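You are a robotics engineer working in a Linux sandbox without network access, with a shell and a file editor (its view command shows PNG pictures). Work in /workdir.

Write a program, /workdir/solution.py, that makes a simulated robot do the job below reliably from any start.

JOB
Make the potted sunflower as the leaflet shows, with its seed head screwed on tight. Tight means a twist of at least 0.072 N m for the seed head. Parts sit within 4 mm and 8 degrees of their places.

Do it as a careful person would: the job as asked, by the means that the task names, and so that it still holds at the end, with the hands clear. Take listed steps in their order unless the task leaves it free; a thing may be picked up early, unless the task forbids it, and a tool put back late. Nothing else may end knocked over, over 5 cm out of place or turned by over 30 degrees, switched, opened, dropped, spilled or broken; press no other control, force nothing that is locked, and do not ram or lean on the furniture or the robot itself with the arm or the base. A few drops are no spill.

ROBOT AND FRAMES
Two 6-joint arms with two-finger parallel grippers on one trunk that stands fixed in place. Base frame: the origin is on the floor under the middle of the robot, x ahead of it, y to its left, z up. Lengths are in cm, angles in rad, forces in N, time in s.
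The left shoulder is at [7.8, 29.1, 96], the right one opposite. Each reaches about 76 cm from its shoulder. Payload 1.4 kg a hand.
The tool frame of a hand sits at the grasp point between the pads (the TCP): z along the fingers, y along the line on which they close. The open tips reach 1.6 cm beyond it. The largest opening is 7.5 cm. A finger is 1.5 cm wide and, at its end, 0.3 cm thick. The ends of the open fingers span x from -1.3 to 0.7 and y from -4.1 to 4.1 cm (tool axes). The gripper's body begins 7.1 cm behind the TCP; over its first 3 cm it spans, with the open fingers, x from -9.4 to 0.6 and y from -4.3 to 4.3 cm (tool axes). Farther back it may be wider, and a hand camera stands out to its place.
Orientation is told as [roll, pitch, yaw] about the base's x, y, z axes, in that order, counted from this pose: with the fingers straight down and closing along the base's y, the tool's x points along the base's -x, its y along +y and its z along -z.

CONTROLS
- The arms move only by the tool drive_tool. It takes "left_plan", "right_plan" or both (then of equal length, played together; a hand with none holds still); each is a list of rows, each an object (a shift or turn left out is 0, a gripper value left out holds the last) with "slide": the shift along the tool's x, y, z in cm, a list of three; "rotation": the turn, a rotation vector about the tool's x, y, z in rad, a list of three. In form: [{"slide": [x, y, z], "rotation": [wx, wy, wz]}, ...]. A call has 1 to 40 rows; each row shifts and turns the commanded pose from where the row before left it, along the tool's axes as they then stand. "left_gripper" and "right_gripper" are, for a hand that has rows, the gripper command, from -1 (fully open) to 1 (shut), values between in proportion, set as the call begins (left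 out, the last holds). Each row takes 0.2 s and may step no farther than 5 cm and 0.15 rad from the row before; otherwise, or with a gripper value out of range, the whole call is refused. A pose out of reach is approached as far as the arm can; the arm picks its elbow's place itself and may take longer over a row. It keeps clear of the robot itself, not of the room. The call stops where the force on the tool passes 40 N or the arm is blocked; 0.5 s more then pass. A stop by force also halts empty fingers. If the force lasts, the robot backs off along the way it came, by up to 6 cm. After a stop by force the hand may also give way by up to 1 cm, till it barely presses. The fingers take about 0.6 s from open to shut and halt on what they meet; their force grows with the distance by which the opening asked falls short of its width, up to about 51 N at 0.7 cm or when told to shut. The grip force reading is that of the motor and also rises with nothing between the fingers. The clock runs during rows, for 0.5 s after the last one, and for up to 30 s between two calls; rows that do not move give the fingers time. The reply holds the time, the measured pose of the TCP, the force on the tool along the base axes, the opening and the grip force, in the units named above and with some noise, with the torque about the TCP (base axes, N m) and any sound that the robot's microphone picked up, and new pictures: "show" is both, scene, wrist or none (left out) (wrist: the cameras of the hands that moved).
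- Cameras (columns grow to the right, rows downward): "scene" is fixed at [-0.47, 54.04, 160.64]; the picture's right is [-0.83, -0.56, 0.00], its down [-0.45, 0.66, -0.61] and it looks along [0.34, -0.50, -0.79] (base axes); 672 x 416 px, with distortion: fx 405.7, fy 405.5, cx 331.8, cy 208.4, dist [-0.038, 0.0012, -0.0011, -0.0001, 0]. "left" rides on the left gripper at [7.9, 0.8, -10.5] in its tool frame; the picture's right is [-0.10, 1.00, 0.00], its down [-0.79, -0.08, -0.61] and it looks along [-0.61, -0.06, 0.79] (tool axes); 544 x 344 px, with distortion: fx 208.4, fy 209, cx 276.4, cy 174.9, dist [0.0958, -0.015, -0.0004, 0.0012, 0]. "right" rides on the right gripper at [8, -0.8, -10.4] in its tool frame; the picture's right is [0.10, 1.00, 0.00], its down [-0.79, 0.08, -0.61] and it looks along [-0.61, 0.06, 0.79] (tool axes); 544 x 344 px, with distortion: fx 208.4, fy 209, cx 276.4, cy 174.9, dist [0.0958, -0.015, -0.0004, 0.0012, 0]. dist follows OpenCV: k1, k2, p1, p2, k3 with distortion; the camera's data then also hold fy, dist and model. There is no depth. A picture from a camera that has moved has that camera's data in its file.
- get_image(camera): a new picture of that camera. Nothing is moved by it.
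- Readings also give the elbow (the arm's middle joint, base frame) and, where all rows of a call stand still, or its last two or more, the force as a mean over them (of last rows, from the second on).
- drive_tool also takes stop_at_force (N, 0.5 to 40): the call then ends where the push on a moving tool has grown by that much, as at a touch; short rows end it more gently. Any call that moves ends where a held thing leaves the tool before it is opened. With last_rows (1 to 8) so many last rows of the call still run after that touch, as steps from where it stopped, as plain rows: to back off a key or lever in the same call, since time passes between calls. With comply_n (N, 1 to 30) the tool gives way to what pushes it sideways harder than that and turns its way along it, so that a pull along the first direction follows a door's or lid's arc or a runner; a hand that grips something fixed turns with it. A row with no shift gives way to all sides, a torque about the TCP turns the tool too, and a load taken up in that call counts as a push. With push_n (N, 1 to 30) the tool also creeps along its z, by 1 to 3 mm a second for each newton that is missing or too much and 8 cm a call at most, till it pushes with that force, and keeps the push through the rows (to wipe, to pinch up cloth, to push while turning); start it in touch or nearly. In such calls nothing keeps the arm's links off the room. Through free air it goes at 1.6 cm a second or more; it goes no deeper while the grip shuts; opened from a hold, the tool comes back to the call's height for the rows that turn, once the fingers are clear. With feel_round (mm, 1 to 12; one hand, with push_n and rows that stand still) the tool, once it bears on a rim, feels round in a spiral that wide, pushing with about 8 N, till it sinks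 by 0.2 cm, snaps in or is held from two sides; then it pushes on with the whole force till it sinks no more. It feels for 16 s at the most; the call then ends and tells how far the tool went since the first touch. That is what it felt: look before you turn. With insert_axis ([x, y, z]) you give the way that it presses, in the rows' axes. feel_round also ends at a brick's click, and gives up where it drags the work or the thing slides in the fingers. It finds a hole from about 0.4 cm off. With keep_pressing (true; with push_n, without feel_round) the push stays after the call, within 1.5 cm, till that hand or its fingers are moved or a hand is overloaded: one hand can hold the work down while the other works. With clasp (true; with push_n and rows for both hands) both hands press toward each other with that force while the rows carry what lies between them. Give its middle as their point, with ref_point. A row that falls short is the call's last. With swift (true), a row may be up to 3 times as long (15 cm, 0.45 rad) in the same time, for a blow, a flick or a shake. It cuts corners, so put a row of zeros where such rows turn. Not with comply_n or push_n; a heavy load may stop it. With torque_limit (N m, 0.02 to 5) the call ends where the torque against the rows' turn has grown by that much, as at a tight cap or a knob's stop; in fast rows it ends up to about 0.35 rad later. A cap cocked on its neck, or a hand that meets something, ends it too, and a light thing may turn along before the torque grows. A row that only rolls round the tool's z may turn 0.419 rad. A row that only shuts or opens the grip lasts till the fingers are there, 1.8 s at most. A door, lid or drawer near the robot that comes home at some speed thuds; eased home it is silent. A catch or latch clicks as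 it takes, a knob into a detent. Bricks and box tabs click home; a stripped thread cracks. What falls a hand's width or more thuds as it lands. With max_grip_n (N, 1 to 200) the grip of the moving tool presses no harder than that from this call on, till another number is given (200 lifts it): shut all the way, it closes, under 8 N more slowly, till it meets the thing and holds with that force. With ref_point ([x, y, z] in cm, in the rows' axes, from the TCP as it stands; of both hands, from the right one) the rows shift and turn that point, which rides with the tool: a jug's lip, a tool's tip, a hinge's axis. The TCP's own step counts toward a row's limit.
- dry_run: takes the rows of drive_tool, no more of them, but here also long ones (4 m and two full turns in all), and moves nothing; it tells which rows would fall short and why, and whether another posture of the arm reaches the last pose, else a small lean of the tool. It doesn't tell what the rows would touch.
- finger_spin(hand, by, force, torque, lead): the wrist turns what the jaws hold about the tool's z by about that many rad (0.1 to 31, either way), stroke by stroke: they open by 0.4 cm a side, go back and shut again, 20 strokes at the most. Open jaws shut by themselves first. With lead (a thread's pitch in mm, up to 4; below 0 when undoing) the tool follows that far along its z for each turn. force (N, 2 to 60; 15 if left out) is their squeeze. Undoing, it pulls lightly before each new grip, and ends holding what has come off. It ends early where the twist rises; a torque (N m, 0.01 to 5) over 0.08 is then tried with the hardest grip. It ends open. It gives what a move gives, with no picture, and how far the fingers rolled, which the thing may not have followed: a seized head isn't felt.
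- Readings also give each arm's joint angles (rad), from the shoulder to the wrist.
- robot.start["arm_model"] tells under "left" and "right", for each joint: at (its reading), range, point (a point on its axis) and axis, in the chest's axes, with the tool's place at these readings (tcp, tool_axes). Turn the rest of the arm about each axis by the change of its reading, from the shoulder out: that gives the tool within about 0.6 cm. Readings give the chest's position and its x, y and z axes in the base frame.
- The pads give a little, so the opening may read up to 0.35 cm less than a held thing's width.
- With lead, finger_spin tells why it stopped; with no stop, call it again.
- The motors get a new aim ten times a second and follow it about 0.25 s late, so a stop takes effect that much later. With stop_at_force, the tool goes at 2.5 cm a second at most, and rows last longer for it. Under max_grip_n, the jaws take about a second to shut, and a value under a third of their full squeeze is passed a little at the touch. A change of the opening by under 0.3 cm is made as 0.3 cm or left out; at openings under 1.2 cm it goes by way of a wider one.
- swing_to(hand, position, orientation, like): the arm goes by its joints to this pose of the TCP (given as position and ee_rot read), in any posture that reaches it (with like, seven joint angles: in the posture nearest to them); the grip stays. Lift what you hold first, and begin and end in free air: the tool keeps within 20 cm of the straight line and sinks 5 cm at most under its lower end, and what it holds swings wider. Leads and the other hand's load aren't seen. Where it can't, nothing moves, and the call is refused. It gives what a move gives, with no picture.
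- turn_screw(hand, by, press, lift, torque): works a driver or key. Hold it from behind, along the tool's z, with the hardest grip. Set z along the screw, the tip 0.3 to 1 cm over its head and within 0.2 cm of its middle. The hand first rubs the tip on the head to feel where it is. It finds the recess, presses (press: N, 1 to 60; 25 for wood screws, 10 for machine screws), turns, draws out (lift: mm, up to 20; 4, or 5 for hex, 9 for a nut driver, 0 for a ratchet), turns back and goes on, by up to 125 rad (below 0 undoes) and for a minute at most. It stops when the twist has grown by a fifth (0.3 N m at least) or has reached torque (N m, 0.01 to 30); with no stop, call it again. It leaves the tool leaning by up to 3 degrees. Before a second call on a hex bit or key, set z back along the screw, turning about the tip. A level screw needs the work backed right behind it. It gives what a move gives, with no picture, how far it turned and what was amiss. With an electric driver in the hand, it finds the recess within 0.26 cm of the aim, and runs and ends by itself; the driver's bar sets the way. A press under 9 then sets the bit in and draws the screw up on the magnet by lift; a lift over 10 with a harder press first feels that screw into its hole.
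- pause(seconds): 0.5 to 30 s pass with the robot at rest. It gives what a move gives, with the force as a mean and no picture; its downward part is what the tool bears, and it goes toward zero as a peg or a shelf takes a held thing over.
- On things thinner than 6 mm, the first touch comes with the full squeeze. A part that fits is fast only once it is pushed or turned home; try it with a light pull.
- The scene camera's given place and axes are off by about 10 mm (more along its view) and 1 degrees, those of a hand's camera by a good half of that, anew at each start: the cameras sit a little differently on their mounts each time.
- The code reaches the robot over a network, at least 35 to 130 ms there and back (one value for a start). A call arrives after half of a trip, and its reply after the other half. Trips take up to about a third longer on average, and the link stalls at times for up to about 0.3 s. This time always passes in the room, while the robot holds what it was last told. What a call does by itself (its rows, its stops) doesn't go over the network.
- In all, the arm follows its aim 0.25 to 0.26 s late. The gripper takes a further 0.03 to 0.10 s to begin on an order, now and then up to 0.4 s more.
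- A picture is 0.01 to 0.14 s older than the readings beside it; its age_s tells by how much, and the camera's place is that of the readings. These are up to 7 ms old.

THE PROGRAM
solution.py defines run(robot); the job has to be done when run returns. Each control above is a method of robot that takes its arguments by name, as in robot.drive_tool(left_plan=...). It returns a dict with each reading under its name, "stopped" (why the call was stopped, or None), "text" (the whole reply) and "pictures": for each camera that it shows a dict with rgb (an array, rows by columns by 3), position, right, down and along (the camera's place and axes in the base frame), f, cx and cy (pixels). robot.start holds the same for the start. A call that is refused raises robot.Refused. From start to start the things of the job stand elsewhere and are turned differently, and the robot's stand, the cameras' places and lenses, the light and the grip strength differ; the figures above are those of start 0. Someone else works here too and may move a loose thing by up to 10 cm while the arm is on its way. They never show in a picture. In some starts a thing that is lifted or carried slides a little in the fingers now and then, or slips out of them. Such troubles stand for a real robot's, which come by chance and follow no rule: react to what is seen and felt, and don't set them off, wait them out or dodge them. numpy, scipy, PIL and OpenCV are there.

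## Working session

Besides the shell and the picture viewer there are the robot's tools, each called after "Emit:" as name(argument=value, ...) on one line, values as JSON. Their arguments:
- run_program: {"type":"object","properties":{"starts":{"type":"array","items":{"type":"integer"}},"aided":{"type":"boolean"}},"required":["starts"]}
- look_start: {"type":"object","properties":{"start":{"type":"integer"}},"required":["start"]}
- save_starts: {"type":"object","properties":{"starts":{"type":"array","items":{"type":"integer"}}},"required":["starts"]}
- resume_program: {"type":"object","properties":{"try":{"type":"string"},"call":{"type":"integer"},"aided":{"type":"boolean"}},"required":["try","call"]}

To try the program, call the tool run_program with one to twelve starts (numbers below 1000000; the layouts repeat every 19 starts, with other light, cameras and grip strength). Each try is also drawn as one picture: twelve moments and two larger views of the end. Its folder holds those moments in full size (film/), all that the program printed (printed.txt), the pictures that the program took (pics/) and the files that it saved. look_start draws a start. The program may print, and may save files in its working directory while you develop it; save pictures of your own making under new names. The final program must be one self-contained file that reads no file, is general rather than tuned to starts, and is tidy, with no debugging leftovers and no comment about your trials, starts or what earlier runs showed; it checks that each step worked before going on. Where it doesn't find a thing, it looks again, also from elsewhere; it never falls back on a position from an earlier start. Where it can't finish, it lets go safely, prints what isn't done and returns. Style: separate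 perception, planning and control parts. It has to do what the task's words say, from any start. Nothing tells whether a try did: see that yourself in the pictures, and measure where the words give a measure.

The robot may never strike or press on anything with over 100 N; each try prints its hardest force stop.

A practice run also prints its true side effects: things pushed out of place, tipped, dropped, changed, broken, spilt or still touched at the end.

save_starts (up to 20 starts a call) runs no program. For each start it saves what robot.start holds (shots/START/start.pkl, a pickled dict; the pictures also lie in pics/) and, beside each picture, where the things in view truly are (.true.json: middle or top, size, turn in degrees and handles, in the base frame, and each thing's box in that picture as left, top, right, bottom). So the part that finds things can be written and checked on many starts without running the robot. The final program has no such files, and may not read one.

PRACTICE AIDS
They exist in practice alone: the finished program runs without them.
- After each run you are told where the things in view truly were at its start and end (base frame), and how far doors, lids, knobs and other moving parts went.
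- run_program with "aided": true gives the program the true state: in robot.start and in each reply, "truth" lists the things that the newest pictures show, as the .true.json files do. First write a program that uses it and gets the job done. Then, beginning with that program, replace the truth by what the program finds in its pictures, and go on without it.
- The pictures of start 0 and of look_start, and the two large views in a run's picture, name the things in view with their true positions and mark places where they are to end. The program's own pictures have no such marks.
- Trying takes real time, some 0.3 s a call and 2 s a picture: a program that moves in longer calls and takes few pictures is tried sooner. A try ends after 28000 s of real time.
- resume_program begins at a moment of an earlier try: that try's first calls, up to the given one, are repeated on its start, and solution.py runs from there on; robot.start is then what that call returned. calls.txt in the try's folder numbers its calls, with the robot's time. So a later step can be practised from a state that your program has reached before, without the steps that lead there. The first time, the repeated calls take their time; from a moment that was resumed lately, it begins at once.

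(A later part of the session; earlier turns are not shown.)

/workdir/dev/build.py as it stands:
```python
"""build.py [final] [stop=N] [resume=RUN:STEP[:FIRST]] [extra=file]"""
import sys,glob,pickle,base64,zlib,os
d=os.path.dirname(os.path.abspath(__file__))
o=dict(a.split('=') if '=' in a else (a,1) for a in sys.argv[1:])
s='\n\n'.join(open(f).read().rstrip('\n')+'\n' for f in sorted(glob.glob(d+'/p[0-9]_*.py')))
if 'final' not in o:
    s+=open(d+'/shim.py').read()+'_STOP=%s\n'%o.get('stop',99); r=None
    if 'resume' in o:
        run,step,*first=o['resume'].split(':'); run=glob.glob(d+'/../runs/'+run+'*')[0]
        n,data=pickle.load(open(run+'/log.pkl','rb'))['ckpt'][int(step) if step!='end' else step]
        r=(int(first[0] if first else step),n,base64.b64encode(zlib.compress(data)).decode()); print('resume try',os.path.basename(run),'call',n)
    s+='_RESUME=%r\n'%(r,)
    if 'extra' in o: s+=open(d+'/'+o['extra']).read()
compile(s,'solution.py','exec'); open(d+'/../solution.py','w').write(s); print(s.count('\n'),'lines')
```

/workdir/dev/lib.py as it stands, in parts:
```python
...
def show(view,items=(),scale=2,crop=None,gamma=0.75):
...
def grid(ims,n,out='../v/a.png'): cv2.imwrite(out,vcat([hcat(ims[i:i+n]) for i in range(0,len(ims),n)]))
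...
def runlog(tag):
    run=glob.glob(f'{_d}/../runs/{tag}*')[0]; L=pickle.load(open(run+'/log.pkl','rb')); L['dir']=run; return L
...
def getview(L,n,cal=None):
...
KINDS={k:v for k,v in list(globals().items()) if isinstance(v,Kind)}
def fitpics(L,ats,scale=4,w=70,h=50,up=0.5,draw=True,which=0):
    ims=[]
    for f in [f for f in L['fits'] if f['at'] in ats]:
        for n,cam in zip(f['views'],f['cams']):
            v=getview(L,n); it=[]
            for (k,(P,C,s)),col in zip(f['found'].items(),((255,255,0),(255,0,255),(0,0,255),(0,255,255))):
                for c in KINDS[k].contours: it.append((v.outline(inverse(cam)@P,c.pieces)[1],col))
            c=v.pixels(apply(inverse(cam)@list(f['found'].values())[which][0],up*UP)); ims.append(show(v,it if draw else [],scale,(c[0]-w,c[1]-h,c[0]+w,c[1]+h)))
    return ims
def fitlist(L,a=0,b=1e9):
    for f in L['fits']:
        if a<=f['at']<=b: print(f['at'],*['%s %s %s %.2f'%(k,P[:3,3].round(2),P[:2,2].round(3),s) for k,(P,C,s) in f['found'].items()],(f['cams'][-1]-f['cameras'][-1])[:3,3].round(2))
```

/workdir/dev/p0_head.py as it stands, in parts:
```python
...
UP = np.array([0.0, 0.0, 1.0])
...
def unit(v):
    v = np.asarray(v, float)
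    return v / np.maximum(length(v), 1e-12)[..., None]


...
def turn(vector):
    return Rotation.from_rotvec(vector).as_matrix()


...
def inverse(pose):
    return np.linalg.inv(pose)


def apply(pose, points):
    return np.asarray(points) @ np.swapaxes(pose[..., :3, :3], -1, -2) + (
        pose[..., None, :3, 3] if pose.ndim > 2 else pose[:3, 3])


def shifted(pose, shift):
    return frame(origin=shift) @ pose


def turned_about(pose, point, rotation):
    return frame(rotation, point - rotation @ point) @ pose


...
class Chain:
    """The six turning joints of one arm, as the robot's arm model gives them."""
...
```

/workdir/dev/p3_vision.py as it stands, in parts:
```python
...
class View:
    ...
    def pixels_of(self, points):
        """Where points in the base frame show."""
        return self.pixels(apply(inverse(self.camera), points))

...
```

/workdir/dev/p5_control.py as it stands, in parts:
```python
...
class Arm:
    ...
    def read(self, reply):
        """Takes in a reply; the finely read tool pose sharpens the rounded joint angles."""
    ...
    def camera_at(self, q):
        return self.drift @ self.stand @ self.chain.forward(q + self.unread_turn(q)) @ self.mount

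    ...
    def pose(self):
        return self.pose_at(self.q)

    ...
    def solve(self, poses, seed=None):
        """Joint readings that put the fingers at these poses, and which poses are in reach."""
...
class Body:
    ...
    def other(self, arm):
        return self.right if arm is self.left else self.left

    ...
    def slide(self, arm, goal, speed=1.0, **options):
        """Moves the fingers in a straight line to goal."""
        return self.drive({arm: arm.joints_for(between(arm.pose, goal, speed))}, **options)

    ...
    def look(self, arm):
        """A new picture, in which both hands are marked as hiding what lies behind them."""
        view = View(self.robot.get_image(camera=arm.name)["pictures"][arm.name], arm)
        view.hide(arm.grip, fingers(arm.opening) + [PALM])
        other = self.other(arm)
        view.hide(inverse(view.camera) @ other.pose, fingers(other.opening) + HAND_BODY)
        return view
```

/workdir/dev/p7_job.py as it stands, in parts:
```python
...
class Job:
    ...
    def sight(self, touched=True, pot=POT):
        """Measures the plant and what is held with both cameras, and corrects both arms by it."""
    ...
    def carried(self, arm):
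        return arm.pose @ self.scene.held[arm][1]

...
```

Emit:
run_program(starts=[0,1,2,4], aided=true)

```text
start 0: the program ran to its end; ended at 575 s after 442 calls; force stops 0; side effects: sun heart is still touched; picture: runs/017_start0/film.png
truly, at the start (base frame, cm): plaster-filled flower pot middle [53.8, 5.6, 79.4], turned 78.0 degrees; sunflower stem middle [49.2, -27.7, 85.6], turned -81.0 degrees; leaf pair middle [41.5, -31.4, 76.9], turned -75.0 degrees; calyx middle [46.3, 27.9, 76.4], turned -73.0 degrees; large petal ring middle [33.9, 37.6, 76.6], turned 8.0 degrees; small petal ring middle [42.6, -14.9, 76.6], turned 26.0 degrees; seed head middle [33.6, 19.8, 76.7], turned 76.0 degrees; petal board middle [40.9, 30.8, 75.7], turned -92.0 degrees; stem board middle [43.3, -19.5, 76.7], turned -81.0 degrees; glue gun plug middle [30.8, -50.0, 60.0], turned -90.0 degrees
truly, at the end (base frame, cm): plaster-filled flower pot middle [40.2, 1.8, 79.4], turned 79.0 degrees; sunflower stem middle [40.2, 1.8, 90.4], turned -11.0 degrees; leaf pair middle [40.2, 1.8, 90.2], turned -8.0 degrees; calyx middle [40.2, 1.7, 95.7], turned -93.0 degrees; large petal ring middle [40.2, 1.8, 97.1], turned -50.0 degrees; small petal ring middle [40.2, 1.8, 98.6], turned 37.0 degrees; seed head middle [40.0, 1.9, 101.2], turned 69.0 degrees; stem board middle [43.3, -19.5, 76.7], turned -81.0 degrees; sunflower leaflet middle [74.4, 5.7, 87.0], turned -89.0 degrees; petal board middle [41.0, 31.0, 75.7], turned -92.0 degrees
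 -0.  ]
line 194 [-0.01 -0.04  0.04] [-0.01  0.01 -0.  ]
dip 14.5 [-0.01 -0.02 14.47] [0.01 0.02 1.  ] [-0.4  0.   0.4]
line 200 [-0.04 -0.04 -0.12] [-0.01  0.01 -0.  ]
line 209 [-0.11 -0.1  -0.55] [-0.02  0.02 -0.  ]
line 212 [-0.17 -0.14 -0.56] [-0.02  0.02 -0.  ]
line 215 [0.05 0.07 0.11] [ 0.  0. -0.]
line 219 [ 0.03 -0.02  0.07] [-0. -0.  0.]
dip 14.5 [ 0.03 -0.01 13.79] [0.01 0.03 1.  ] [-1.  -0.9 -0.6]
low [ 0.07  0.04 10.38] [0.01 0.02 1.  ] [ 0.6 -1.4  1.7]
check leaf pair [ 0.02 -0.    8.65] [0.01 0.02 1.  ] [1.   0.83 0.86]
step 4 done: call 232 clock [294.8] cpu 6
line 248 [-0.08  0.14 -1.41] [ 0.01 -0.01  0.  ]
line 251 [ 0.05 -0.08  0.21] [ 0.   -0.01  0.  ]
line 260 [-0.01 -0.08  0.16] [0. 0. 0.]
line 264 [-0.01 -0.08  0.14] [0. 0. 0.]
line 270 [-0.01 -0.05  0.14] [0. 0. 0.]
line 274 [ 0.1  -0.03  0.15] [0.01 0.01 0.  ]
line 282 [ 0.03 -0.02  0.12] [0.01 0.02 0.  ]
dip 19.6 [-0.02 -0.04 19.07] [-0.01 -0.    1.  ] [-0.7  1.3  0.2]
low [ 0.03  0.02 14.64] [-0.01  0.    1.  ] [ 1.4 -1.2  0.2]
check calyx [ 0.01 -0.02 14.63] [-0.01  0.    1.  ] [0.71 0.71 0.7  0.75]
step 5 done: call 295 clock [377.9] cpu 3
line 311 [ 0.27  0.76 -1.31] [ 0.01 -0.01  0.  ]
line 314 [0.05 0.07 0.25] [-0.   -0.01  0.  ]
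line 323 [-0.14 -0.19  0.3 ] [-0.01  0.   -0.  ]
line 329 [-0.   -0.04  0.27] [ 0.01 -0.01  0.  ]
dip 19.6 [ 0.06  0.02 19.06] [-0.  0.  1.] [ 0.1  0.3 -0.6]
low [ 0.06 -0.08 15.75] [ 0.01 -0.01  1.  ] [ 1.5 -2.4  0.6]
check large petal ring [ 0.02 -0.02 15.75] [-0.  0.  1.] [0.85 0.76 0.73 0.58 0.86]
step 6 done: call 342 clock [445.7] cpu 3
line 358 [-0.08  0.93 -1.92] [-0.02 -0.01  0.  ]
line 361 [-0.07  0.13 -0.23] [-0. -0.  0.]
line 370 [0.28 0.16 0.47] [ 0.01 -0.02  0.  ]
line 373 [0.27 0.11 0.45] [ 0.01 -0.01  0.  ]
line 376 [-0.07 -0.13  0.1 ] [-0. -0.  0.]
line 385 [-0.07 -0.12 -0.22] [-0.01  0.   -0.  ]
line 394 [-0.01  0.03 -0.36] [ 0.  0. -0.]
line 397 [-0.06 -0.06 -0.23] [-0.    0.01 -0.  ]
line 400 [ 0.02 -0.01 -0.03] [ 0.  0. -0.]
dip 19.6 [ 0.04 -0.02 19.04] [-0.    0.01  1.  ] [ 0.2 -1.   0.6]
low [ 0.04 -0.04 17.24] [0.01 0.02 1.  ] [2.3 2.8 2.2]
check small petal ring [ 0.    0.01 17.21] [-0.01  0.01  1.  ] [0.62 0.98 0.7  0.86 0.8  0.89]
step 7 done: call 413 clock [535.7] cpu 5
line 429 [ 0.3   0.65 -1.35] [-0.02 -0.   -0.  ]
line 432 [-0.01 -0.13  0.06] [-0.02 -0.   -0.  ]
line 439 [-0.01 -0.03  0.01] [-0.01  0.01 -0.  ]
dip 19.6 [ 0.23 -0.1  19.81] [-0.    0.01  1.  ] [ 0.5 -0.6  1.7]
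step 8 done: call 442 clock [574.6] cpu 3

start 1: the program ran to its end; ended at 251 s after 177 calls; force stops 0; side effects: none; picture: runs/017_start1/film.png
truly, at the start (base frame, cm): plaster-filled flower pot middle [55.5, 7.5, 79.4], turned 14.0 degrees; sunflower stem middle [54.0, -25.0, 85.6], turned -87.0 degrees; leaf pair middle [39.2, -27.2, 76.7], turned -59.0 degrees; calyx middle [37.2, 34.0, 76.2], turned 30.0 degrees; large petal ring middle [50.3, 32.1, 76.7], turned 103.0 degrees; small petal ring middle [53.9, -18.3, 76.6], turned 0.0 degrees; seed head middle [37.2, 18.7, 76.6], turned -43.0 degrees; glue gun plug middle [35.8, -50.0, 60.0], turned -90.0 degrees; petal board middle [47.2, 30.5, 75.7], turned -90.0 degrees; stem board middle [49.1, -16.3, 76.7], turned -87.0 degrees
truly, at the end (base frame, cm): plaster-filled flower pot middle [43.9, 4.3, 79.4], turned 17.0 degrees; sunflower stem middle [44.3, 4.1, 90.4], turned -73.0 degrees; leaf pair middle [39.2, -27.2, 76.7], turned -59.0 degrees; calyx middle [37.2, 34.0, 76.2], turned 30.0 degrees; large petal ring middle [50.3, 32.1, 76.7], turned 103.0 degrees; small petal ring middle [53.9, -18.3, 76.6], turned 0.0 degrees; seed head middle [37.2, 18.7, 76.6], turned -43.0 degrees; stem board middle [49.1, -16.3, 76.7], turned -87.0 degrees; petal board middle [47.2, 30.5, 75.7], turned -90.0 degrees; sunflower leaflet middle [81.1, 5.4, 87.0], turned -91.0 degrees
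step 0 done: call 15 clock [16.6] cpu 4
step 1 done: call 22 clock [55.6] cpu 0
step 2 done: call 28 clock [76.3] cpu 0
line 44 [-0.06  0.05 -1.5 ] [ 0.   -0.02 -0.09]
line 47 [-0.19 -0.14 -0.29] [-0.01 -0.   -0.04]
line 50 [ 0.12 -0.08  0.01] [-0.    0.   -0.03]
stem 7.2 [ 0.02 -0.02  7.84] [-0.01  0.01  1.  ] [-0.7 -1.2  4.3]
stem 5.3 [-0.01  0.01  5.87] [-0.    0.01  1.  ] [-1.  -2.   4.3]
check stem [-0.  0.  0.] [-0.  0.  1.] [0.9  0.91]
step 3 done: call 63 clock [126.6] cpu 2
line 79 [-0.76  0.45 -2.36] [0.01 0.   0.  ]
line 82 [ 0.4  -0.16  0.05] [0.01 0.   0.  ]
line 85 [-0.03  0.15 -0.24] [0.   0.01 0.  ]
line 89 [ 0.06 -0.03 -0.09] [-0.  0. -0.]
dip 19.6 [ 0.06  0.12 18.62] [-0.   -0.01  1.  ] [-1.8  1.4 -1.4]
line 95 [ 0.32 -0.1  -0.11] [0.   0.02 0.  ]
line 104 [ 0.34 -0.15 -0.02] [0.   0.03 0.  ]
line 113 [ 0.11 -0.01 -0.08] [0.01 0.04 0.  ]
line 122 [ 0.18 -0.07 -0.14] [0.   0.04 0.  ]
line 131 [ 0.22 -0.1  -0.18] [0.   0.04 0.  ]
line 140 [ 0.2  -0.13 -0.26] [0.   0.04 0.  ]
line 149 [ 0.11 -0.09 -0.38] [-0.    0.04  0.  ]
line 152 [-0.19 -0.31  0.15] [-0.01  0.01  0.  ]
line 161 [0.07 0.06 0.07] [ 0.01 -0.   -0.  ]
line 170 [ 0.19 -0.05  0.24] [ 0.01 -0.01 -0.  ]
                      ~~~~~~~~~~~~~~^^^^^^
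  File "solution.py", line 1348, in thread_on
    self.enter(arm, STEM_SHOULDER, 0.8, 0.045)
    ~~~~~~~~~~^^^^^^^^^^^^^^^^^^^^^^^^^^^^^^^^
  File "solution.py", line 1326, in enter
    rise = self.line_up(arm, STEM, height, 0.5, within)
  File "solution.py", line 1286, in line_up
    raise Trouble("the part could not be lined up")
<run_path>.Trouble: the part could not be lined up

start 2: the program ran to its end; ended at 140 s after 68 calls; force stops 0; side effects: none; picture: runs/017_start2/film.png
truly, at the start (base frame, cm): plaster-filled flower pot middle [42.7, -10.3, 79.4], turned -105.0 degrees; sunflower stem middle [37.7, -43.9, 85.6], turned -102.0 degrees; leaf pair middle [27.6, -27.8, 76.9], turned 61.0 degrees; calyx middle [37.1, 10.6, 76.4], turned -87.0 degrees; large petal ring middle [34.5, 30.5, 76.6], turned -123.0 degrees; small petal ring middle [42.2, -36.3, 76.6], turned 1.0 degrees; seed head middle [27.9, 3.7, 76.4], turned -139.0 degrees; petal board middle [32.2, 18.9, 75.7], turned -87.0 degrees; stem board middle [35.1, -34.2, 76.7], turned -102.0 degrees; sunflower leaflet middle [63.3, -9.9, 87.0], turned -86.0 degrees; green floral tape roll middle [51.0, 29.5, 75.6], turned -90.0 degrees
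truly, at the end (base frame, cm): plaster-filled flower pot middle [40.5, -7.8, 79.4], turned -104.0 degrees; sunflower stem middle [40.5, -7.8, 90.4], turned -10.0 degrees; leaf pair middle [27.6, -27.8, 76.9], turned 61.0 degrees; large petal ring middle [34.5, 30.5, 76.6], turned -123.0 degrees; small petal ring middle [42.2, -36.3, 76.6], turned 1.0 degrees; seed head middle [27.9, 3.7, 76.4], turned -139.0 degrees; stem board middle [35.1, -34.2, 76.7], turned -102.0 degrees; sunflower leaflet middle [63.3, -9.9, 87.0], turned -86.0 degrees
step 0 done: call 15 clock [17.4] cpu 5
step 1 done: call 22 clock [55.6] cpu 0
step 2 done: call 28 clock [75.2] cpu 0
line 44 [-0.18  0.11 -0.94] [ 0.01 -0.02  0.04]
line 47 [-0.09 -0.11  0.  ] [-0.    0.01  0.05]
line 50 [-0.14 -0.15  0.17] [-0.    0.01  0.04]
line 53 [0.11 0.02 0.07] [ 0.   -0.    0.04]
stem 7.2 [0.02 0.01 7.36] [0.01 0.   1.  ] [-0.6  1.   0.3]
stem 5.3 [-0.03  0.01  5.74] [0.   0.01 1.  ] [-0.3 -1.   2.3]
check stem [ 0. -0.  0.] [-0.    0.01  1.  ] [0.92 0.88]
step 3 done: call 66 clock [130.9] cpu 2
  ! 68 None ['left hand out of reach, approached as far as the arm can: row 33 (row 33: the arm would meet the other arm; short by 0.5 cm and 0.0 rad)']
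  File "solution.py", line 1237, in take
    self.pick(arm, kind, grip)
    ~~~~~~~~~^^^^^^^^^^^^^^^^^
  File "solution.py", line 1217, in pick
    self.go(arm, self.planner.rate(arm, shifted(scene.seen[kind].pose @ grip, 1.5 * backing)[None])[0][0])
    ~~~~~~~^^^^^^^^^^^^^^^^^^^^^^^^^^^^^^^^^^^^^^^^^^^^^^^^^^^^^^^^^^^^^^^^^^^^^^^^^^^^^^^^^^^^^^^^^^^^^^^
  File "solution.py", line 1145, in go
    raise Trouble(f"the {arm.name} arm was stopped on its way")
<run_path>.Trouble: the left arm was stopped on its way

start 4: the program ran to its end; ended at 357 s after 247 calls; force stops 0; side effects: sun inner is still touched; sun inner does not stay where it was left; picture: runs/017_start4/film.png
truly, at the start (base frame, cm): plaster-filled flower pot middle [38.2, 4.3, 79.4], turned -103.0 degrees; sunflower stem middle [40.5, -28.5, 85.6], turned -88.0 degrees; leaf pair middle [22.4, -10.5, 76.1], turned 99.0 degrees; calyx middle [40.0, 18.4, 76.4], turned -16.0 degrees; large petal ring middle [37.0, 42.7, 76.6], turned 92.0 degrees; small petal ring middle [36.3, -19.3, 76.6], turned 11.0 degrees; seed head middle [23.9, 36.0, 76.5], turned 95.0 degrees; stem board middle [35.7, -19.6, 76.7], turned -88.0 degrees; tan rubber band middle [60.1, -45.1, 75.1]; white stamen bunch middle [64.9, -42.7, 75.7], turned -90.0 degrees; petal board middle [34.6, 31.0, 75.7], turned -89.0 degrees; green stem wire middle [63.9, -48.1, 75.1], turned -90.0 degrees; green pipe cleaner middle [72.6, -33.2, 75.3]; small lilac petal middle [69.5, -36.2, 76.3], turned -90.0 degrees; large lilac petal middle [71.2, -45.7, 76.6], turned -91.0 degrees; lilac offcut middle [75.8, -31.5, 75.5], turned -90.0 degrees
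truly, at the end (base frame, cm): plaster-filled flower pot middle [38.6, 4.5, 79.8], turned -103.0 degrees; sunflower stem middle [40.3, 5.3, 90.7], turned -14.0 degrees; leaf pair middle [40.3, 5.3, 90.4], turned 162.0 degrees; calyx middle [41.1, 5.7, 95.8], turned -40.0 degrees; large petal ring middle [41.4, 5.9, 97.3], turned 32.0 degrees; small petal ring middle [38.7, 4.3, 100.2], turned 31.0 degrees; seed head middle [24.0, 36.0, 76.5], turned 96.0 degrees; sunflower leaflet middle [67.6, 5.7, 87.0], turned -87.0 degrees; stem board middle [35.7, -19.6, 76.7], turned -88.0 degrees; petal board middle [34.7, 31.0, 75.7], turned -89.0 degrees
 done: call 69 clock [107.2] cpu 2
line 85 [-0.4   0.07 -1.68] [ 0.02  0.01 -0.  ]
line 88 [ 0.02 -0.25 -0.35] [ 0.01 -0.01 -0.  ]
line 91 [ 0.1  -0.05  0.04] [-0.01 -0.    0.  ]
dip 19.6 [ 0.03  0.03 18.74] [ 0.01 -0.01  1.  ] [-0.4 -0.7  0.3]
line 97 [ 0.17 -0.04  0.12] [-0.02 -0.04 -0.  ]
line 100 [ 0.04 -0.06  0.25] [ 0.02 -0.01 -0.  ]
line 105 [-0.01  0.04  0.26] [ 0.01  0.   -0.  ]
dip 14.5 [ 0.12 -0.05 13.69] [ 0.01 -0.01  1.  ] [0.8 0.4 0.1]
low [-0.02  0.   10.24] [ 0.01 -0.01  1.  ] [ 0.5 -0.3  0. ]
check leaf pair [-0.01  0.    8.61] [-0.   -0.01  1.  ] [0.95 0.91 0.76]
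step 4 done: call 118 clock [175.8] cpu 3
line 134 [-0.14 -0.35 -1.55] [ 0.02 -0.    0.  ]
line 137 [ 0.07  0.01 -0.09] [0.01 0.   0.  ]
line 146 [ 0.03 -0.11  0.31] [-0.01  0.01  0.  ]
line 149 [-0.24  0.15 -0.12] [0.01 0.01 0.  ]
line 157 [ 0.05 -0.05  0.07] [-0.01 -0.   -0.  ]
line 164 [-0.01 -0.03  0.05] [-0.01  0.    0.  ]
dip 19.6 [ 0.02 -0.06 18.86] [-0.   -0.02  1.  ] [-1.9  0.7 -0.4]
low [ 0.02 -0.14 14.81] [-0.01 -0.01  1.  ] [ 1.8 -1.   1.3]
check calyx [ 0.02 -0.01 14.62] [-0.   -0.01  1.  ] [0.89 0.77 0.79 0.75]
step 5 done: call 177 clock [255.4] cpu 3
line 193 [ 0.21 -0.04 -1.55] [ 0.01 -0.   -0.  ]
line 196 [ 0.11  0.1  -0.11] [ 0.   -0.01 -0.  ]
line 200 [ 0.03 -0.01  0.18] [-0. -0. -0.]
dip 19.6 [-0.06 -0.02 18.68] [ 0.   -0.01  1.  ] [ 0.3  0.4 -0.3]
low [ 0.04  0.01 15.81] [ 0.   -0.02  1.  ] [ 2.1 -1.2  1.5]
check large petal ring [-0.   -0.   15.78] [ 0.01 -0.    1.  ] [0.8  0.82 0.76 0.83 0.86]
step 6 done: call 213 clock [314.0] cpu 3
line 229 [ 2.02  0.77 -1.79] [-0.02  0.02 -0.  ]
line 232 [1.02 0.11 1.27] [-0.11  0.07  0.  ]
line 235 [-0.67 -0.49  1.28] [-0.08  0.04 -0.  ]
line 238 [-0.02 -0.4   1.19] [-0.07  0.06 -0.  ]
line 241 [ 0.28 -0.23  1.1 ] [-0.05  0.06  0.  ]
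line 244 [ 0.25 -0.29  1.2 ] [-0.06  0.06  0.  ]
line 247 [ 0.27 -0.09  1.23] [-0.06  0.05  0.  ]
  File "solution.py", line 1281, in line_up
    self.body.slide(arm, shifted(turned_about(arm.pose, part[:3, 3], swing), miss), 0.5)
    ~~~~~~~~~~~~~~~^^^^^^^^^^^^^^^^^^^^^^^^^^^^^^^^^^^^^^^^^^^^^^^^^^^^^^^^^^^^^^^^^^^^^
  File "solution.py", line 816, in slide
    return self.drive({arm: arm.joints_for(between(arm.pose, goal, speed))}, **options)
                            ~~~~~~~~~~~~~~^^^^^^^^^^^^^^^^^^^^^^^^^^^^^^^^
  File "solution.py", line 716, in joints_for
    raise Trouble(f"a pose is out of the {self.name} arm's reach")
<run_path>.Trouble: a pose is out of the right arm's reach
```

```bash
cd /workdir/dev; python3 - <<'E'
s=open('lib.py').read()
s=s.replace("((255,255,0),(255,0,255),(0,0,255),(0,255,255))","((255,255,0),(255,0,255),(0,0,255),(0,255,255),(255,0,0),(255,255,255),(0,255,0))")
s=s.replace("def fitpics(L,ats,scale=4,w=70,h=50,up=0.5,draw=True,which=0)","def fitpics(L,ats,scale=4,w=70,h=50,up=0.5,draw=True,which=-1)")
a=s.index('def fitlist')
s=s[:a]+'''def fitlist(L,a=0,b=1e9,last=2):
    for f in L['fits']:
        if a<=f['at']<=b:
            F=list(f['found'].items()); F=[x for i,x in enumerate(F) if x[0]=='STEM' or i>=len(F)-last+1]
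            print(f['at'],*['%s %s %s %.2f'%(k[:5],P[:3,3].round(2),P[:2,2].round(3),s) for k,(P,C,s) in F],*[(c-d)[:3,3].round(2) for c,d in zip(f['cams'],f['cameras'])])
def calls(L,a,b,arm):
    for c in L['calls']:
        r=c['reply']
        if a<=c['n']<=b and c['name']!='get_image': print(c['n'],c['rows'],r['clock'],r[arm+'_position'],r[arm+'_grip_width'],'F',r[arm+'_ft_force'],'M',r[arm+'_moment'])
'''
open('lib.py','w').write(s)
E
cat > t.py <<'E'
from lib import *
L=runlog('017_start0'); fitlist(L,414,442)
grid(fitpics(L,(439,442),5,38,32,0)+fitpics(L,(439,442),5,38,32,0,False),4)
print(L['calls'][-1]['reply']['text'][:1500]); print({k:v for k,v in L['views'][-1]['truth']['seed head'].items()})
E
python3 t.py
```

```text
416 SEED_ [33.94 19.42 75.54] [-0.011  0.004] 0.93 [-0.  0. -0.]
418 SEED_ [34.02 19.45 75.61] [-0.019 -0.007] 0.80 [-0. -0. -0.] [0.08 0.02 0.05]
420 SEED_ [33.96 19.49 75.63] [-0.022 -0.002] 0.78 [ 0. -0. -0.] [-0.05  0.03 -0.  ]
422 SEED_ [33.92 19.54 75.65] [ 0.004 -0.013] 0.68 [-0.  0.  0.] [ 0.05 -0.02 -0.02]
424 SEED_ [33.82 19.36 75.65] [-0.003  0.021] 0.76 [ 0.  0. -0.]
429 STEM [40.09  0.7  80.6 ] [-0.004  0.011] 0.73 SEED_ [ 39.62   0.35 102.04] [-0.003 -0.009] 0.70 [-0.1  -0.52 -0.08] [ 0.02 -0.74  0.39]
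432 STEM [40.1   0.71 80.6 ] [-0.004  0.011] 0.76 SEED_ [ 40.     1.09 100.64] [-0.001 -0.01 ] 0.73 [-0.02 -0.01 -0.  ] [-0.01 -0.01  0.02]
439 STEM [40.09  0.68 80.6 ] [-0.002  0.013] 0.79 SEED_ [ 40.02   1.   100.69] [-0.01 -0.  ] 0.73 [0.03 0.   0.  ] [-0.02 -0.04 -0.02]
442 STEM [40.11  0.71 80.6 ] [-0.001  0.011] 0.79 SEED_ [ 39.88   1.07 100.41] [ 0.001 -0.004] 0.75 [0.05 0.08 0.06] [-0.02 -0.16  0.02]
taken
{'name': 'seed head', 'centre': [40.0, 1.9, 101.2], 'size': [4.0, 4.0, 1.9], 'yaw': 69.0, 'tilt': 1, 'foot_top_z': [100.2, 102.2], 'call': 442}
```

View /workdir/v/a.png

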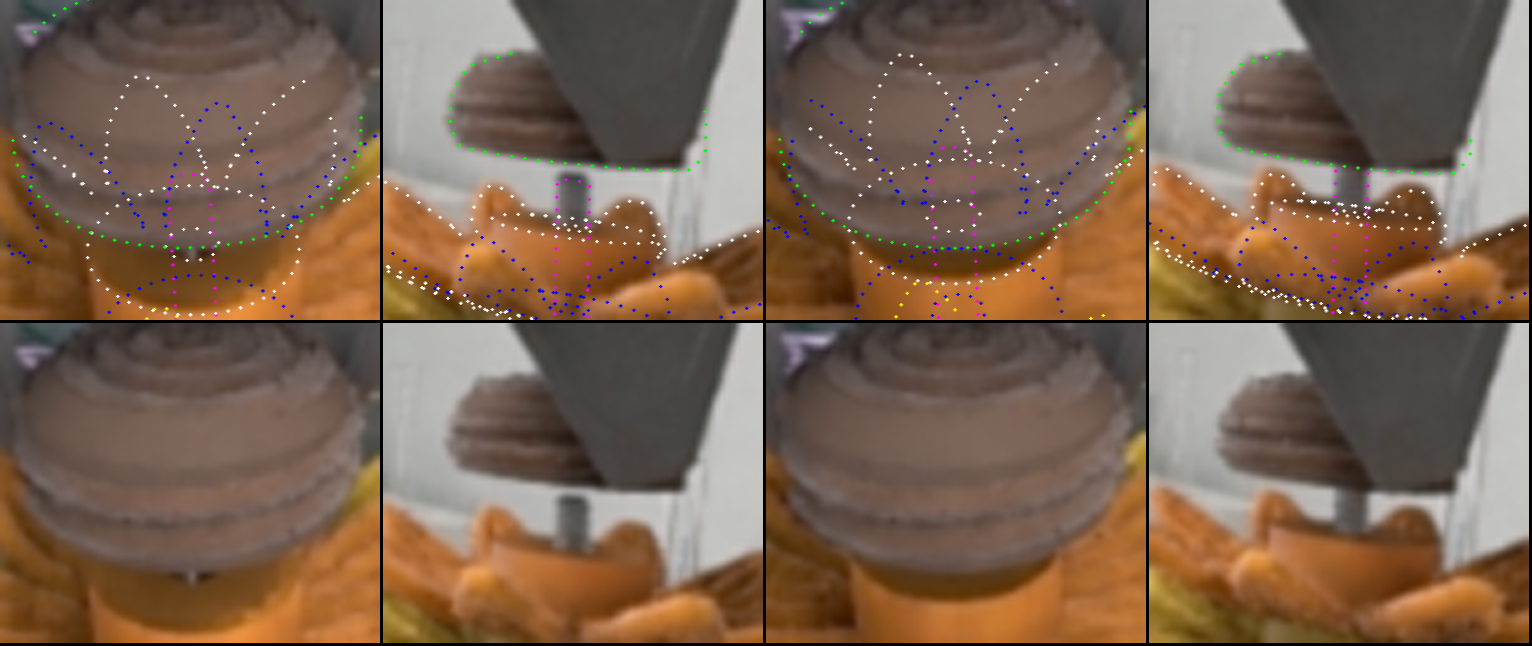

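```bash
cd /workdir/dev; cat > x1.py <<'E'
def _extra(job):
    b=job.body; arm=next(iter(job.scene.held)); o=b.other(arm)
    b.slide(arm,shifted(arm.pose,3.5*UP),0.5); job.sight()
    P=arm.pose; c=job.carried(arm)[:3,3]; to=unit((o.camera_at(o.q)[:3,3]-c)*[1,1,0])
    for a in (0.35,0.6):
        G=turned_about(P,c,turn(np.cross(to,UP)*a))
        print(arm.solve(G)[1])
        b.slide(arm,G,0.5); b.look(o); print(job.body.robot.n, o.camera_at(o.q)[:3,3]-job.carried(arm)[:3,3])
E
python3 build.py resume=017_start0:end:99 extra=x1.py
```

```text
resume try 017_start0 call 442
1453 lines
```

Emit:
resume_program(try="017_start0", call=442, aided=true)

```text
start 0: the program ran to its end; ended at 582 s after 7 calls; force stops 0; side effects: sun heart is still touched; picture: runs/018_start0/film.png
truly, at the start (base frame, cm): plaster-filled flower pot middle [53.8, 5.6, 79.4], turned 78.0 degrees; sunflower stem middle [49.2, -27.7, 85.6], turned -81.0 degrees; leaf pair middle [41.5, -31.4, 76.9], turned -75.0 degrees; calyx middle [46.3, 27.9, 76.4], turned -73.0 degrees; large petal ring middle [33.9, 37.6, 76.6], turned 8.0 degrees; small petal ring middle [42.6, -14.9, 76.6], turned 26.0 degrees; seed head middle [33.6, 19.8, 76.7], turned 76.0 degrees; petal board middle [40.9, 30.8, 75.7], turned -92.0 degrees; stem board middle [43.3, -19.5, 76.7], turned -81.0 degrees; glue gun plug middle [30.8, -50.0, 60.0], turned -90.0 degrees
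truly, at the end (base frame, cm): plaster-filled flower pot middle [40.2, 1.8, 79.4], turned 79.0 degrees; sunflower stem middle [40.2, 1.8, 90.4], turned -11.0 degrees; leaf pair middle [40.2, 1.8, 90.2], turned -8.0 degrees; calyx middle [40.2, 1.7, 95.7], turned -93.0 degrees; large petal ring middle [40.2, 1.8, 97.1], turned -50.0 degrees; small petal ring middle [40.2, 1.8, 98.6], turned 37.0 degrees; seed head middle [40.4, 2.2, 104.8], turned 72.0 degrees; stem board middle [43.3, -19.5, 76.7], turned -81.0 degrees; sunflower leaflet middle [74.4, 5.7, 87.0], turned -89.0 degrees; petal board middle [41.0, 31.0, 75.7], turned -92.0 degrees
True
447 [-13.42 -17.79  -1.32]
True
449 [-13.24 -17.58  -1.91]
```

```bash
cd /workdir/dev; ls ../runs/018_start0/pics | tail; cat > t.py <<'E'
from lib import *
L=runlog('018_start0'); ims=[]
for n in (447,449):
    v=getview(L,n); k,h=v.log['held'][v.other.name]; P=v.other.pose@h; c=v.pixels_of(P[:3,3])
    ims.append(show(v,[],10,(c[0]-35,c[1]-30,c[0]+35,c[1]+30),0.5))
grid(ims,2)
E
python3 t.py
```

```text
488_right.json
488_right.png
490_left.json
490_left.png
491_right.json
491_right.png
494_right.json
494_right.png
496_right.json
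496_right.png
```

View /workdir/v/a.png

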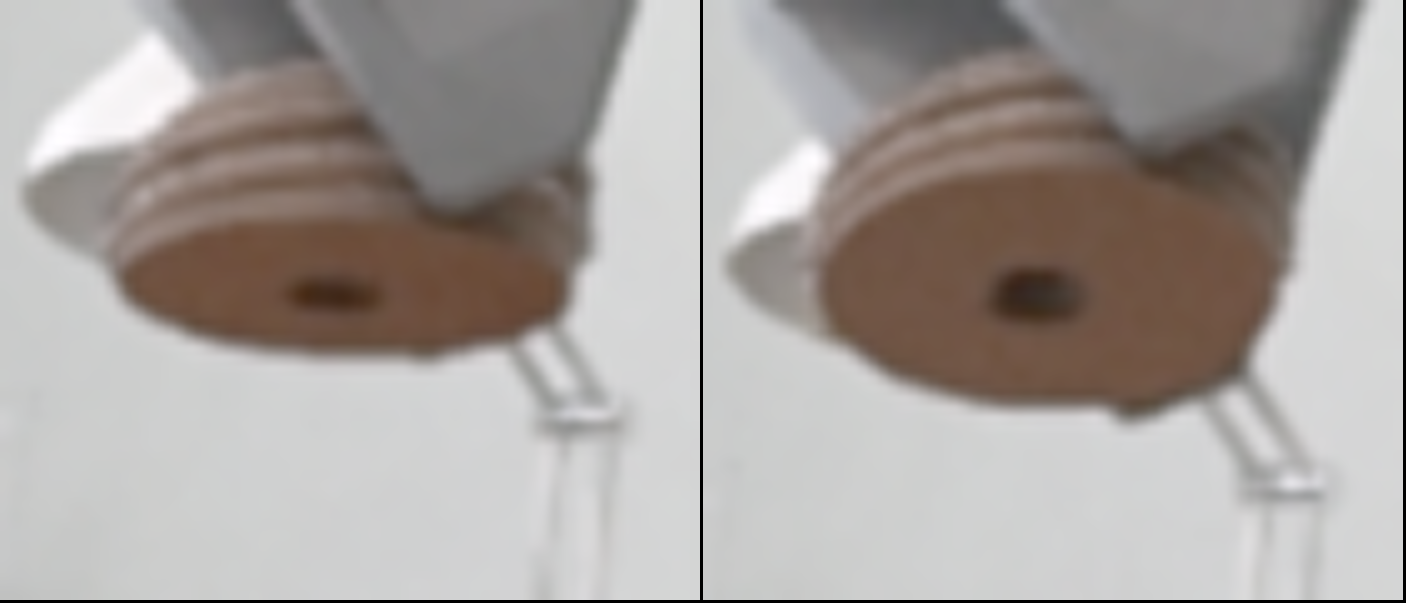

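```bash
cd /workdir/dev; cat > t.py <<'E'
from lib import *
import sys
L=runlog('017_start0')
def tr(L,a,b,arm):
    q0=None
    for c in L['calls']:
        r=c['reply']
        if a<=c['n']<=b and c['name']!='get_image':
            q=np.array(r[arm+'_joint angles'])[Chain.JOINTS]; 
            if q0 is None: q0=q; p0=np.array(r[arm+'_position'])
            print(c['n'],c['rows'],'q',np.round((q-q0)*1000).astype(int),'aim-q',np.round((c['aims'][arm]-q)*1000).astype(int),np.round(np.array(r[arm+'_position'])-p0,2))
        for f in L['fits']:
            if f['at']==c['n'] and a<=c['n']<=b:
                F=list(f['found'].values()); print('     seen',apply(inverse(f['found']['STEM'][0]),F[-1][0][:3,3]).round(2))
tr(L,312,330,'left'); tr(L,359,401,'right')
E
python3 t.py
```

```text
312 6 q [0 0 0 0 0 0] aim-q [ -1 -22   8 -17  18  -8] [0. 0. 0.]
     seen [ 0.06  0.07 19.86]
315 3 q [ 0 -4  7 -5 13 -2] aim-q [ -1 -18   1 -12  11  -6] [0.15 0.15 0.  ]
316 3 q [ 0 -7 12 -5 14 -2] aim-q [ -1 -15  -4   9   6  -6] [ 0.06  0.28 -0.09]
317 3 q [ 0 -6 12 -7 11 -4] aim-q [ -1 -16  -4   6   5  -4] [ 0.08  0.2  -0.06]
318 3 q [ 0 -7 12 -7 11 -4] aim-q [ -1 -15  -4   6   2  -4] [ 0.08  0.19 -0.05]
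319 3 q [ 0 -7 12 -7 11 -4] aim-q [ -1 -15  -4   4   0  -4] [ 0.07  0.17 -0.04]
320 3 q [ 0 -7 12 -9  9 -4] aim-q [ -1 -15  -4   6   0  -4] [ 0.1   0.16 -0.03]
321 3 q [-2 -7 14 -9  7 -5] aim-q [  1 -15  -6   5  -2  -3] [ 0.11  0.18 -0.03]
     seen [-0.08 -0.23 19.8 ]
324 3 q [-2 -7 12 -9  2 -5] aim-q [  1 -15  -4   5  -8  -3] [ 0.07  0.14 -0.03]
325 3 q [-2 -9 14 -9 -3 -5] aim-q [  1 -13  -6   9  -7  -3] [ 0.    0.06 -0.01]
326 3 q [-2 -7 12 -9 -5 -5] aim-q [  1 -15  -4   8  -7  -3] [ 0.    0.04 -0.01]
327 3 q [-2 -9 14 -9 -5 -5] aim-q [  1 -13  -6   8  -9  -3] [-0.04  0.01  0.  ]
     seen [ 0.02 -0.05 19.83]
330 5 q [-2 14 12 -9 -6 -5] aim-q [ 1 22 -4  8 -8 -3] [ 0.07 -0.11 -0.86]
359 7 q [0 0 0 0 0 0] aim-q [ 12   9  32 -28  12  10] [0. 0. 0.]
     seen [-0.05  0.18 20.33]
362 3 q [  0   7  -2   3 -12   0] aim-q [12  2 34 -3 -6 10] [-0.11  0.17 -0.24]
363 3 q [  2   6   0   1 -12   0] aim-q [10  3 32 -1 -4 10] [-0.12  0.17 -0.26]
364 3 q [  2   6   5   1 -12   0] aim-q [10  3 27 -1 -3 10] [-0.18  0.14 -0.41]
365 3 q [  2   6   5   1 -10   2] aim-q [10  3 27 -5 -3  8] [-0.19  0.14 -0.42]
366 3 q [  2   7   4   1 -10   2] aim-q [10  2 28 -7  0  8] [-0.19  0.14 -0.43]
367 3 q [  2   7   4   1 -10   2] aim-q [10  2 28 -8  2  8] [-0.18  0.14 -0.44]
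368 3 q [ 2  6 12  0 -7  2] aim-q [10  3 20 -8  0  8] [-0.23  0.05 -0.64]
     seen [ 0.24  0.22 19.63]
371 4 q [ 2  4 14 -4 -8  2] aim-q [ 10 -32  18 -34   1   8] [-0.21  0.09 -0.59]
     seen [ 0.24  0.17 19.65]
374 3 q [  2   4   7 -14 -10   3] aim-q [ 10 -33  -4 -27   3   7] [ 0.05  0.34 -0.27]
     seen [-0.02 -0.11 20.  ]
377 3 q [  2   4   5 -16  -5   2] aim-q [ 10 -33  -2   4  -4   8] [ 0.13  0.31 -0.2 ]
378 3 q [  2   4   5 -16  -3   2] aim-q [ 10 -33  -2   8  -7   8] [ 0.15  0.28 -0.17]
379 3 q [  2   4   4 -13  -8   2] aim-q [ 10 -33  -1   8  -4   8] [ 0.06  0.3  -0.17]
380 3 q [  2   2   4 -11  -8   2] aim-q [ 10 -31  -1   8  -4   8] [ 0.02  0.29 -0.12]
381 3 q [  2  -1   4 -11  -7   2] aim-q [ 10 -28  -1  10  -4   8] [0.03 0.29 0.  ]
382 3 q [ 2  0  2 -9 -5  2] aim-q [ 10 -29   1   9  -5   8] [0.03 0.26 0.01]
383 3 q [ 2 -1  2 -9 -5  2] aim-q [ 10 -28   1  11  -5   8] [0.02 0.27 0.03]
     seen [ 0.   -0.06 20.32]
386 3 q [ 2 -1  2 -9 -1  2] aim-q [ 10 -28   1   3  -4   8] [0.06 0.24 0.05]
387 3 q [ 4  0 -2 -6 -1  2] aim-q [  8 -29   5   2  -4   8] [0.06 0.23 0.15]
388 3 q [ 4 -1 -2 -7 -1  2] aim-q [  8 -28   5   7  -4   8] [0.05 0.23 0.17]
389 3 q [ 4 -1 -3 -4 -1  2] aim-q [  8 -28   6   7  -4   8] [0.03 0.2  0.17]
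390 3 q [ 4 -1 -2 -4  0  2] aim-q [  8 -28   5   9  -5   8] [0.   0.18 0.17]
391 3 q [ 4 -1 -3 -2  2  2] aim-q [  8 -28   6   8  -6   8] [0.02 0.18 0.2 ]
392 3 q [ 4 -1 -2  1  0  2] aim-q [  8 -28   5   7  -4   8] [-0.04  0.13  0.19]
     seen [ 0.04  0.11 20.46]
395 3 q [ 4 -3  2 -9 -1  3] aim-q [  8 -31  36 -31  -3   8] [0.05 0.23 0.16]
     seen [ 0.   -0.   20.33]
398 3 q [  4  -3  14 -14   0   2] aim-q [  8 -31  24   4  -4   9] [-0.03  0.17 -0.17]
     seen [ 0.05  0.04 20.12]
401 6 q [ 5 25  9 -9  2  2] aim-q [ 7  5 29 -1 -6  9] [ 0.03  0.26 -1.26]
```

```bash
cd /workdir/dev; sed -i '$d' t.py; cat >> t.py <<'E'
tr(L,430,442,'left'); tr(L,186,197,'right')
print('start4'); L=runlog('017_start4'); fitlist(L,214,247); calls(L,224,247,'right')
grid(fitpics(L,(229,232),2.5,75,90,-3),4)
E
python3 t.py
```

```text
430 6 q [0 0 0 0 0 0] aim-q [  0 -24  15 -24  -7  -5] [0. 0. 0.]
     seen [ 0.06 -0.14 20.04]
433 3 q [  2  -9  14 -14   0  -2] aim-q [ -2 -15   1  13  -6  -3] [ 0.03 -0.02  0.01]
434 3 q [  0  -9  14 -19  -2   0] aim-q [  0 -15   1  10  -7  -5] [ 0.12 -0.12  0.06]
435 3 q [  0  -9  14 -19  -5   0] aim-q [  0 -15   1  11  -6  -5] [ 0.09 -0.14  0.06]
436 3 q [  0  -9  14 -14  -5  -2] aim-q [  0 -15   1   8  -8  -3] [-0.05 -0.05  0.  ]
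437 3 q [  0  -9  14 -15  -7  -2] aim-q [  0 -15   1   7  -6  -3] [-0.02 -0.09  0.02]
     seen [ 0.05 -0.05 20.09]
440 5 q [  0  -4  21 -15  -9  -2] aim-q [ 0 31 -6  7 -4 -3] [-0.1  -0.1  -0.37]
     seen [ 0.23 -0.1  19.81]
     seen [-0.11 -0.09 15.03]
187 3 q [0 0 0 0 0 0] aim-q [  2 -27  14  -2   9   7] [0. 0. 0.]
188 3 q [ 0  0  1 -2 -2  0] aim-q [  2 -27  13   1   8   7] [-0.01  0.04 -0.01]
189 3 q [ 1  0  1 -4 -2  0] aim-q [  1 -27  13   4   8   7] [-0.02  0.14  0.02]
190 3 q [ 1 -1  1 -4 -2  0] aim-q [  1 -26  13   8  11   7] [0.   0.1  0.03]
191 3 q [1 0 0 0 0 0] aim-q [  1 -27  14   6   8   7] [-0.03  0.1   0.03]
192 3 q [1 0 0 2 0 0] aim-q [  1 -27  14   8  10   7] [-0.08  0.02 -0.01]
     seen [-0.01 -0.03 14.96]
195 6 q [ 1 13 -2  5  2  0] aim-q [ 1 12 16  5  8  7] [-0.09  0.   -0.49]
     seen [-0.01 -0.02 14.47]
start4
216 SMALL [ 35.89 -19.42  75.77] [0.004 0.013] 0.74 [ 0.  0. -0.]
218 SMALL [ 35.84 -19.46  75.8 ] [0.007 0.008] 0.78 [ 0.  0. -0.] [-0.01 -0.04  0.01]
220 SMALL [ 35.95 -19.5   75.77] [ 0.02  -0.003] 0.77 [-0.  0.  0.] [ 0.12 -0.05 -0.02]
222 SMALL [ 36.09 -19.46  75.77] [ 0.041 -0.016] 0.73 [-0. -0. -0.] [0.17 0.01 0.02]
224 SMALL [ 36.27 -19.3   75.8 ] [0.014 0.031] 0.74 [-0. -0. -0.]
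229 STEM [37.96  4.25 80.6 ] [0.004 0.004] 0.60 SMALL [ 35.94   3.47 102.49] [-0.02  -0.018] 0.90 [-0.21  0.18  0.18] [-0.13  0.02  0.07]
232 STEM [38.05  4.26 80.6 ] [0.008 0.005] 0.15 SMALL [37.24  4.3  99.44] [-0.063 -0.108] 0.81 [ 0.01 -0.15 -0.04] [-0.19  0.09  0.05]
235 STEM [37.81  4.26 80.6 ] [-0.006  0.008] 0.00 SMALL [38.41  4.94 99.42] [-0.043 -0.073] 0.87 [-0.05 -0.02 -0.1 ] [-0.04  0.   -0.06]
238 STEM [38.02  4.21 80.59] [-0.006  0.004] 0.26 SMALL [37.95  4.73 99.49] [-0.065 -0.071] 0.85 [-0.07  0.01  0.13] [ 0.02 -0.02  0.15]
241 STEM [38.    4.28 80.59] [ 0.003 -0.004] 0.27 SMALL [37.81  4.47 99.59] [-0.055 -0.055] 0.85 [ 0.03 -0.15 -0.  ] [-0.11 -0.13  0.1 ]
244 STEM [38.    4.38 80.6 ] [ 0.01  -0.012] 0.27 SMALL [37.98  4.49 99.49] [-0.052 -0.074] 0.86 [-0.01 -0.05 -0.05] [-0.11 -0.05  0.03]
247 STEM [38.    4.43 80.6 ] [ 0.012 -0.014] 0.26 SMALL [38.    4.28 99.46] [-0.034 -0.071] 0.86 [-0.03 -0.   -0.02] [-0.12 -0.04  0.05]
225 12 330.9 [37.09, -18.8, 83.08] 2.34 F [-1.2, 0.1, -0.8] M [0.03, -0.03, 0.03]
226 24 336.6 [36.12, 3.84, 104.97] 2.34 F [-1.3, -1.4, -1.1] M [0.0, 0.02, -0.02]
227 25 342.3 [36.14, 3.9, 105.03] 2.34 F [-1.8, -1.6, -1.1] M [-0.02, 0.01, 0.0]
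230 9 345.4 [37.83, 4.54, 101.94] 2.34 F [-2.9, -3.4, 4.5] M [0.02, -0.12, -0.03]
233 6 347.8 [39.16, 5.16, 101.99] 2.34 F [-2.9, -1.0, 6.5] M [0.11, -0.14, 0.0]
236 5 350.1 [38.48, 5.2, 101.86] 2.34 F [-2.9, -1.8, 5.6] M [0.12, -0.19, -0.02]
239 4 352.2 [38.49, 5.13, 101.85] 2.34 F [-2.9, -3.8, 6.8] M [0.17, -0.2, 0.02]
242 5 354.4 [38.95, 5.04, 101.75] 2.34 F [-4.1, -1.5, 6.9] M [0.13, -0.21, 0.02]
245 4 356.4 [39.13, 4.86, 101.71] 2.3 F [-3.0, -2.5, 6.7] M [0.09, -0.19, 0.0]
```

```bash
cd /workdir/dev; cat > t2.py <<'E'
from lib import *
L=runlog('017_start4')
for c in L['calls']:
    r=c['reply']
    if 222<=c['n']<=233 and c['name']!='get_image':
        q=np.array(r['right_joint angles'])[Chain.JOINTS]; print(c['n'],q,np.round((c['aims']['right']-q)*1000).astype(int),r['right_ee_rot'],r['text'][:0])
print([c['reply']['text'] for c in L['calls'] if c['n']==226][0][:900])
v=[v for v in L['views'] if v['n']==228][0]; print(v['held'], v['arms']['right']['offsets'])
E
python3 t2.py
```

```text
223 [ 0.326  0.264  2.567 -0.326  1.524 -0.031] [ 28 -48 -71 125  -3  18] [0.025, -0.637, 0.365] 
225 [ 0.326  0.059  2.532 -0.126  1.522 -0.031] [  28  -62 -106  137   -1   18] [0.023, -0.676, 0.365] 
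226 [ 0.803  0.264  1.356  0.843  1.438 -0.079] [  18   82 -232  111    6    9] [0.068, -0.689, 0.904] 
227 [ 0.803  0.264  1.353  0.843  1.438 -0.079] [  18   82 -229  111    6    9] [0.068, -0.691, 0.904] 
230 [ 0.782  0.335  1.374  0.777  1.421 -0.096] [   3  101 -177  148   -8   -9] [0.077, -0.669, 0.902] 
233 [ 0.78   0.475  1.14   0.944  1.442 -0.112] [   6  138 -242  231   12  -12] [0.056, -0.592, 0.913] 
clock: 336.6
left_position: [27.11, 29.99, 101.61]
left_ee_rot: [-0.002, -0.276, 0.021]
left_ft_force: [-0.1, -0.4, -0.3]
left_moment: [0.01, -0.02, -0.01]
left_grip_width: 0.0
left_grip_force: 36.6
left_joint angles: [0.0, -0.307, 0.0, 1.927, 1.244, 1.574, 0.021]
left_elbow: [-0.01, 30.02, 121.2]
right_position: [36.12, 3.84, 104.97]
right_ee_rot: [0.068, -0.689, 0.904]
right_ft_force: [-1.3, -1.4, -1.1]
right_moment: [0.0, 0.02, -0.02]
right_grip_width: 2.34
right_grip_force: 21.5
right_joint angles: [0.803, 0.264, 0.0, 1.356, 0.843, 1.438, -0.079]
right_elbow: [12.21, -23.61, 121.5]
right joints allow a turn about the tool's z of: [2.094, -1.92]
chest position: [-0.01, -0.0, 96.0]
chest axes: [[1.0, 0.0, 0.0], [0.0, 1.0, 0.0], [0.0, 0.0, 1.0]]
{'right': ('SMALL_RING', array([[-0.766, -0.223, -0.603,  1.413],
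       [-0.307,  0.951,  0.038, -0.055],
       [ 0.565,  0.214, -0.797,  1.85 ],
       [ 0.   ,  0.   ,  0.   ,  1.   ]]))} [0.005 0.007 0.008 0.008 0.028 0.029]
```

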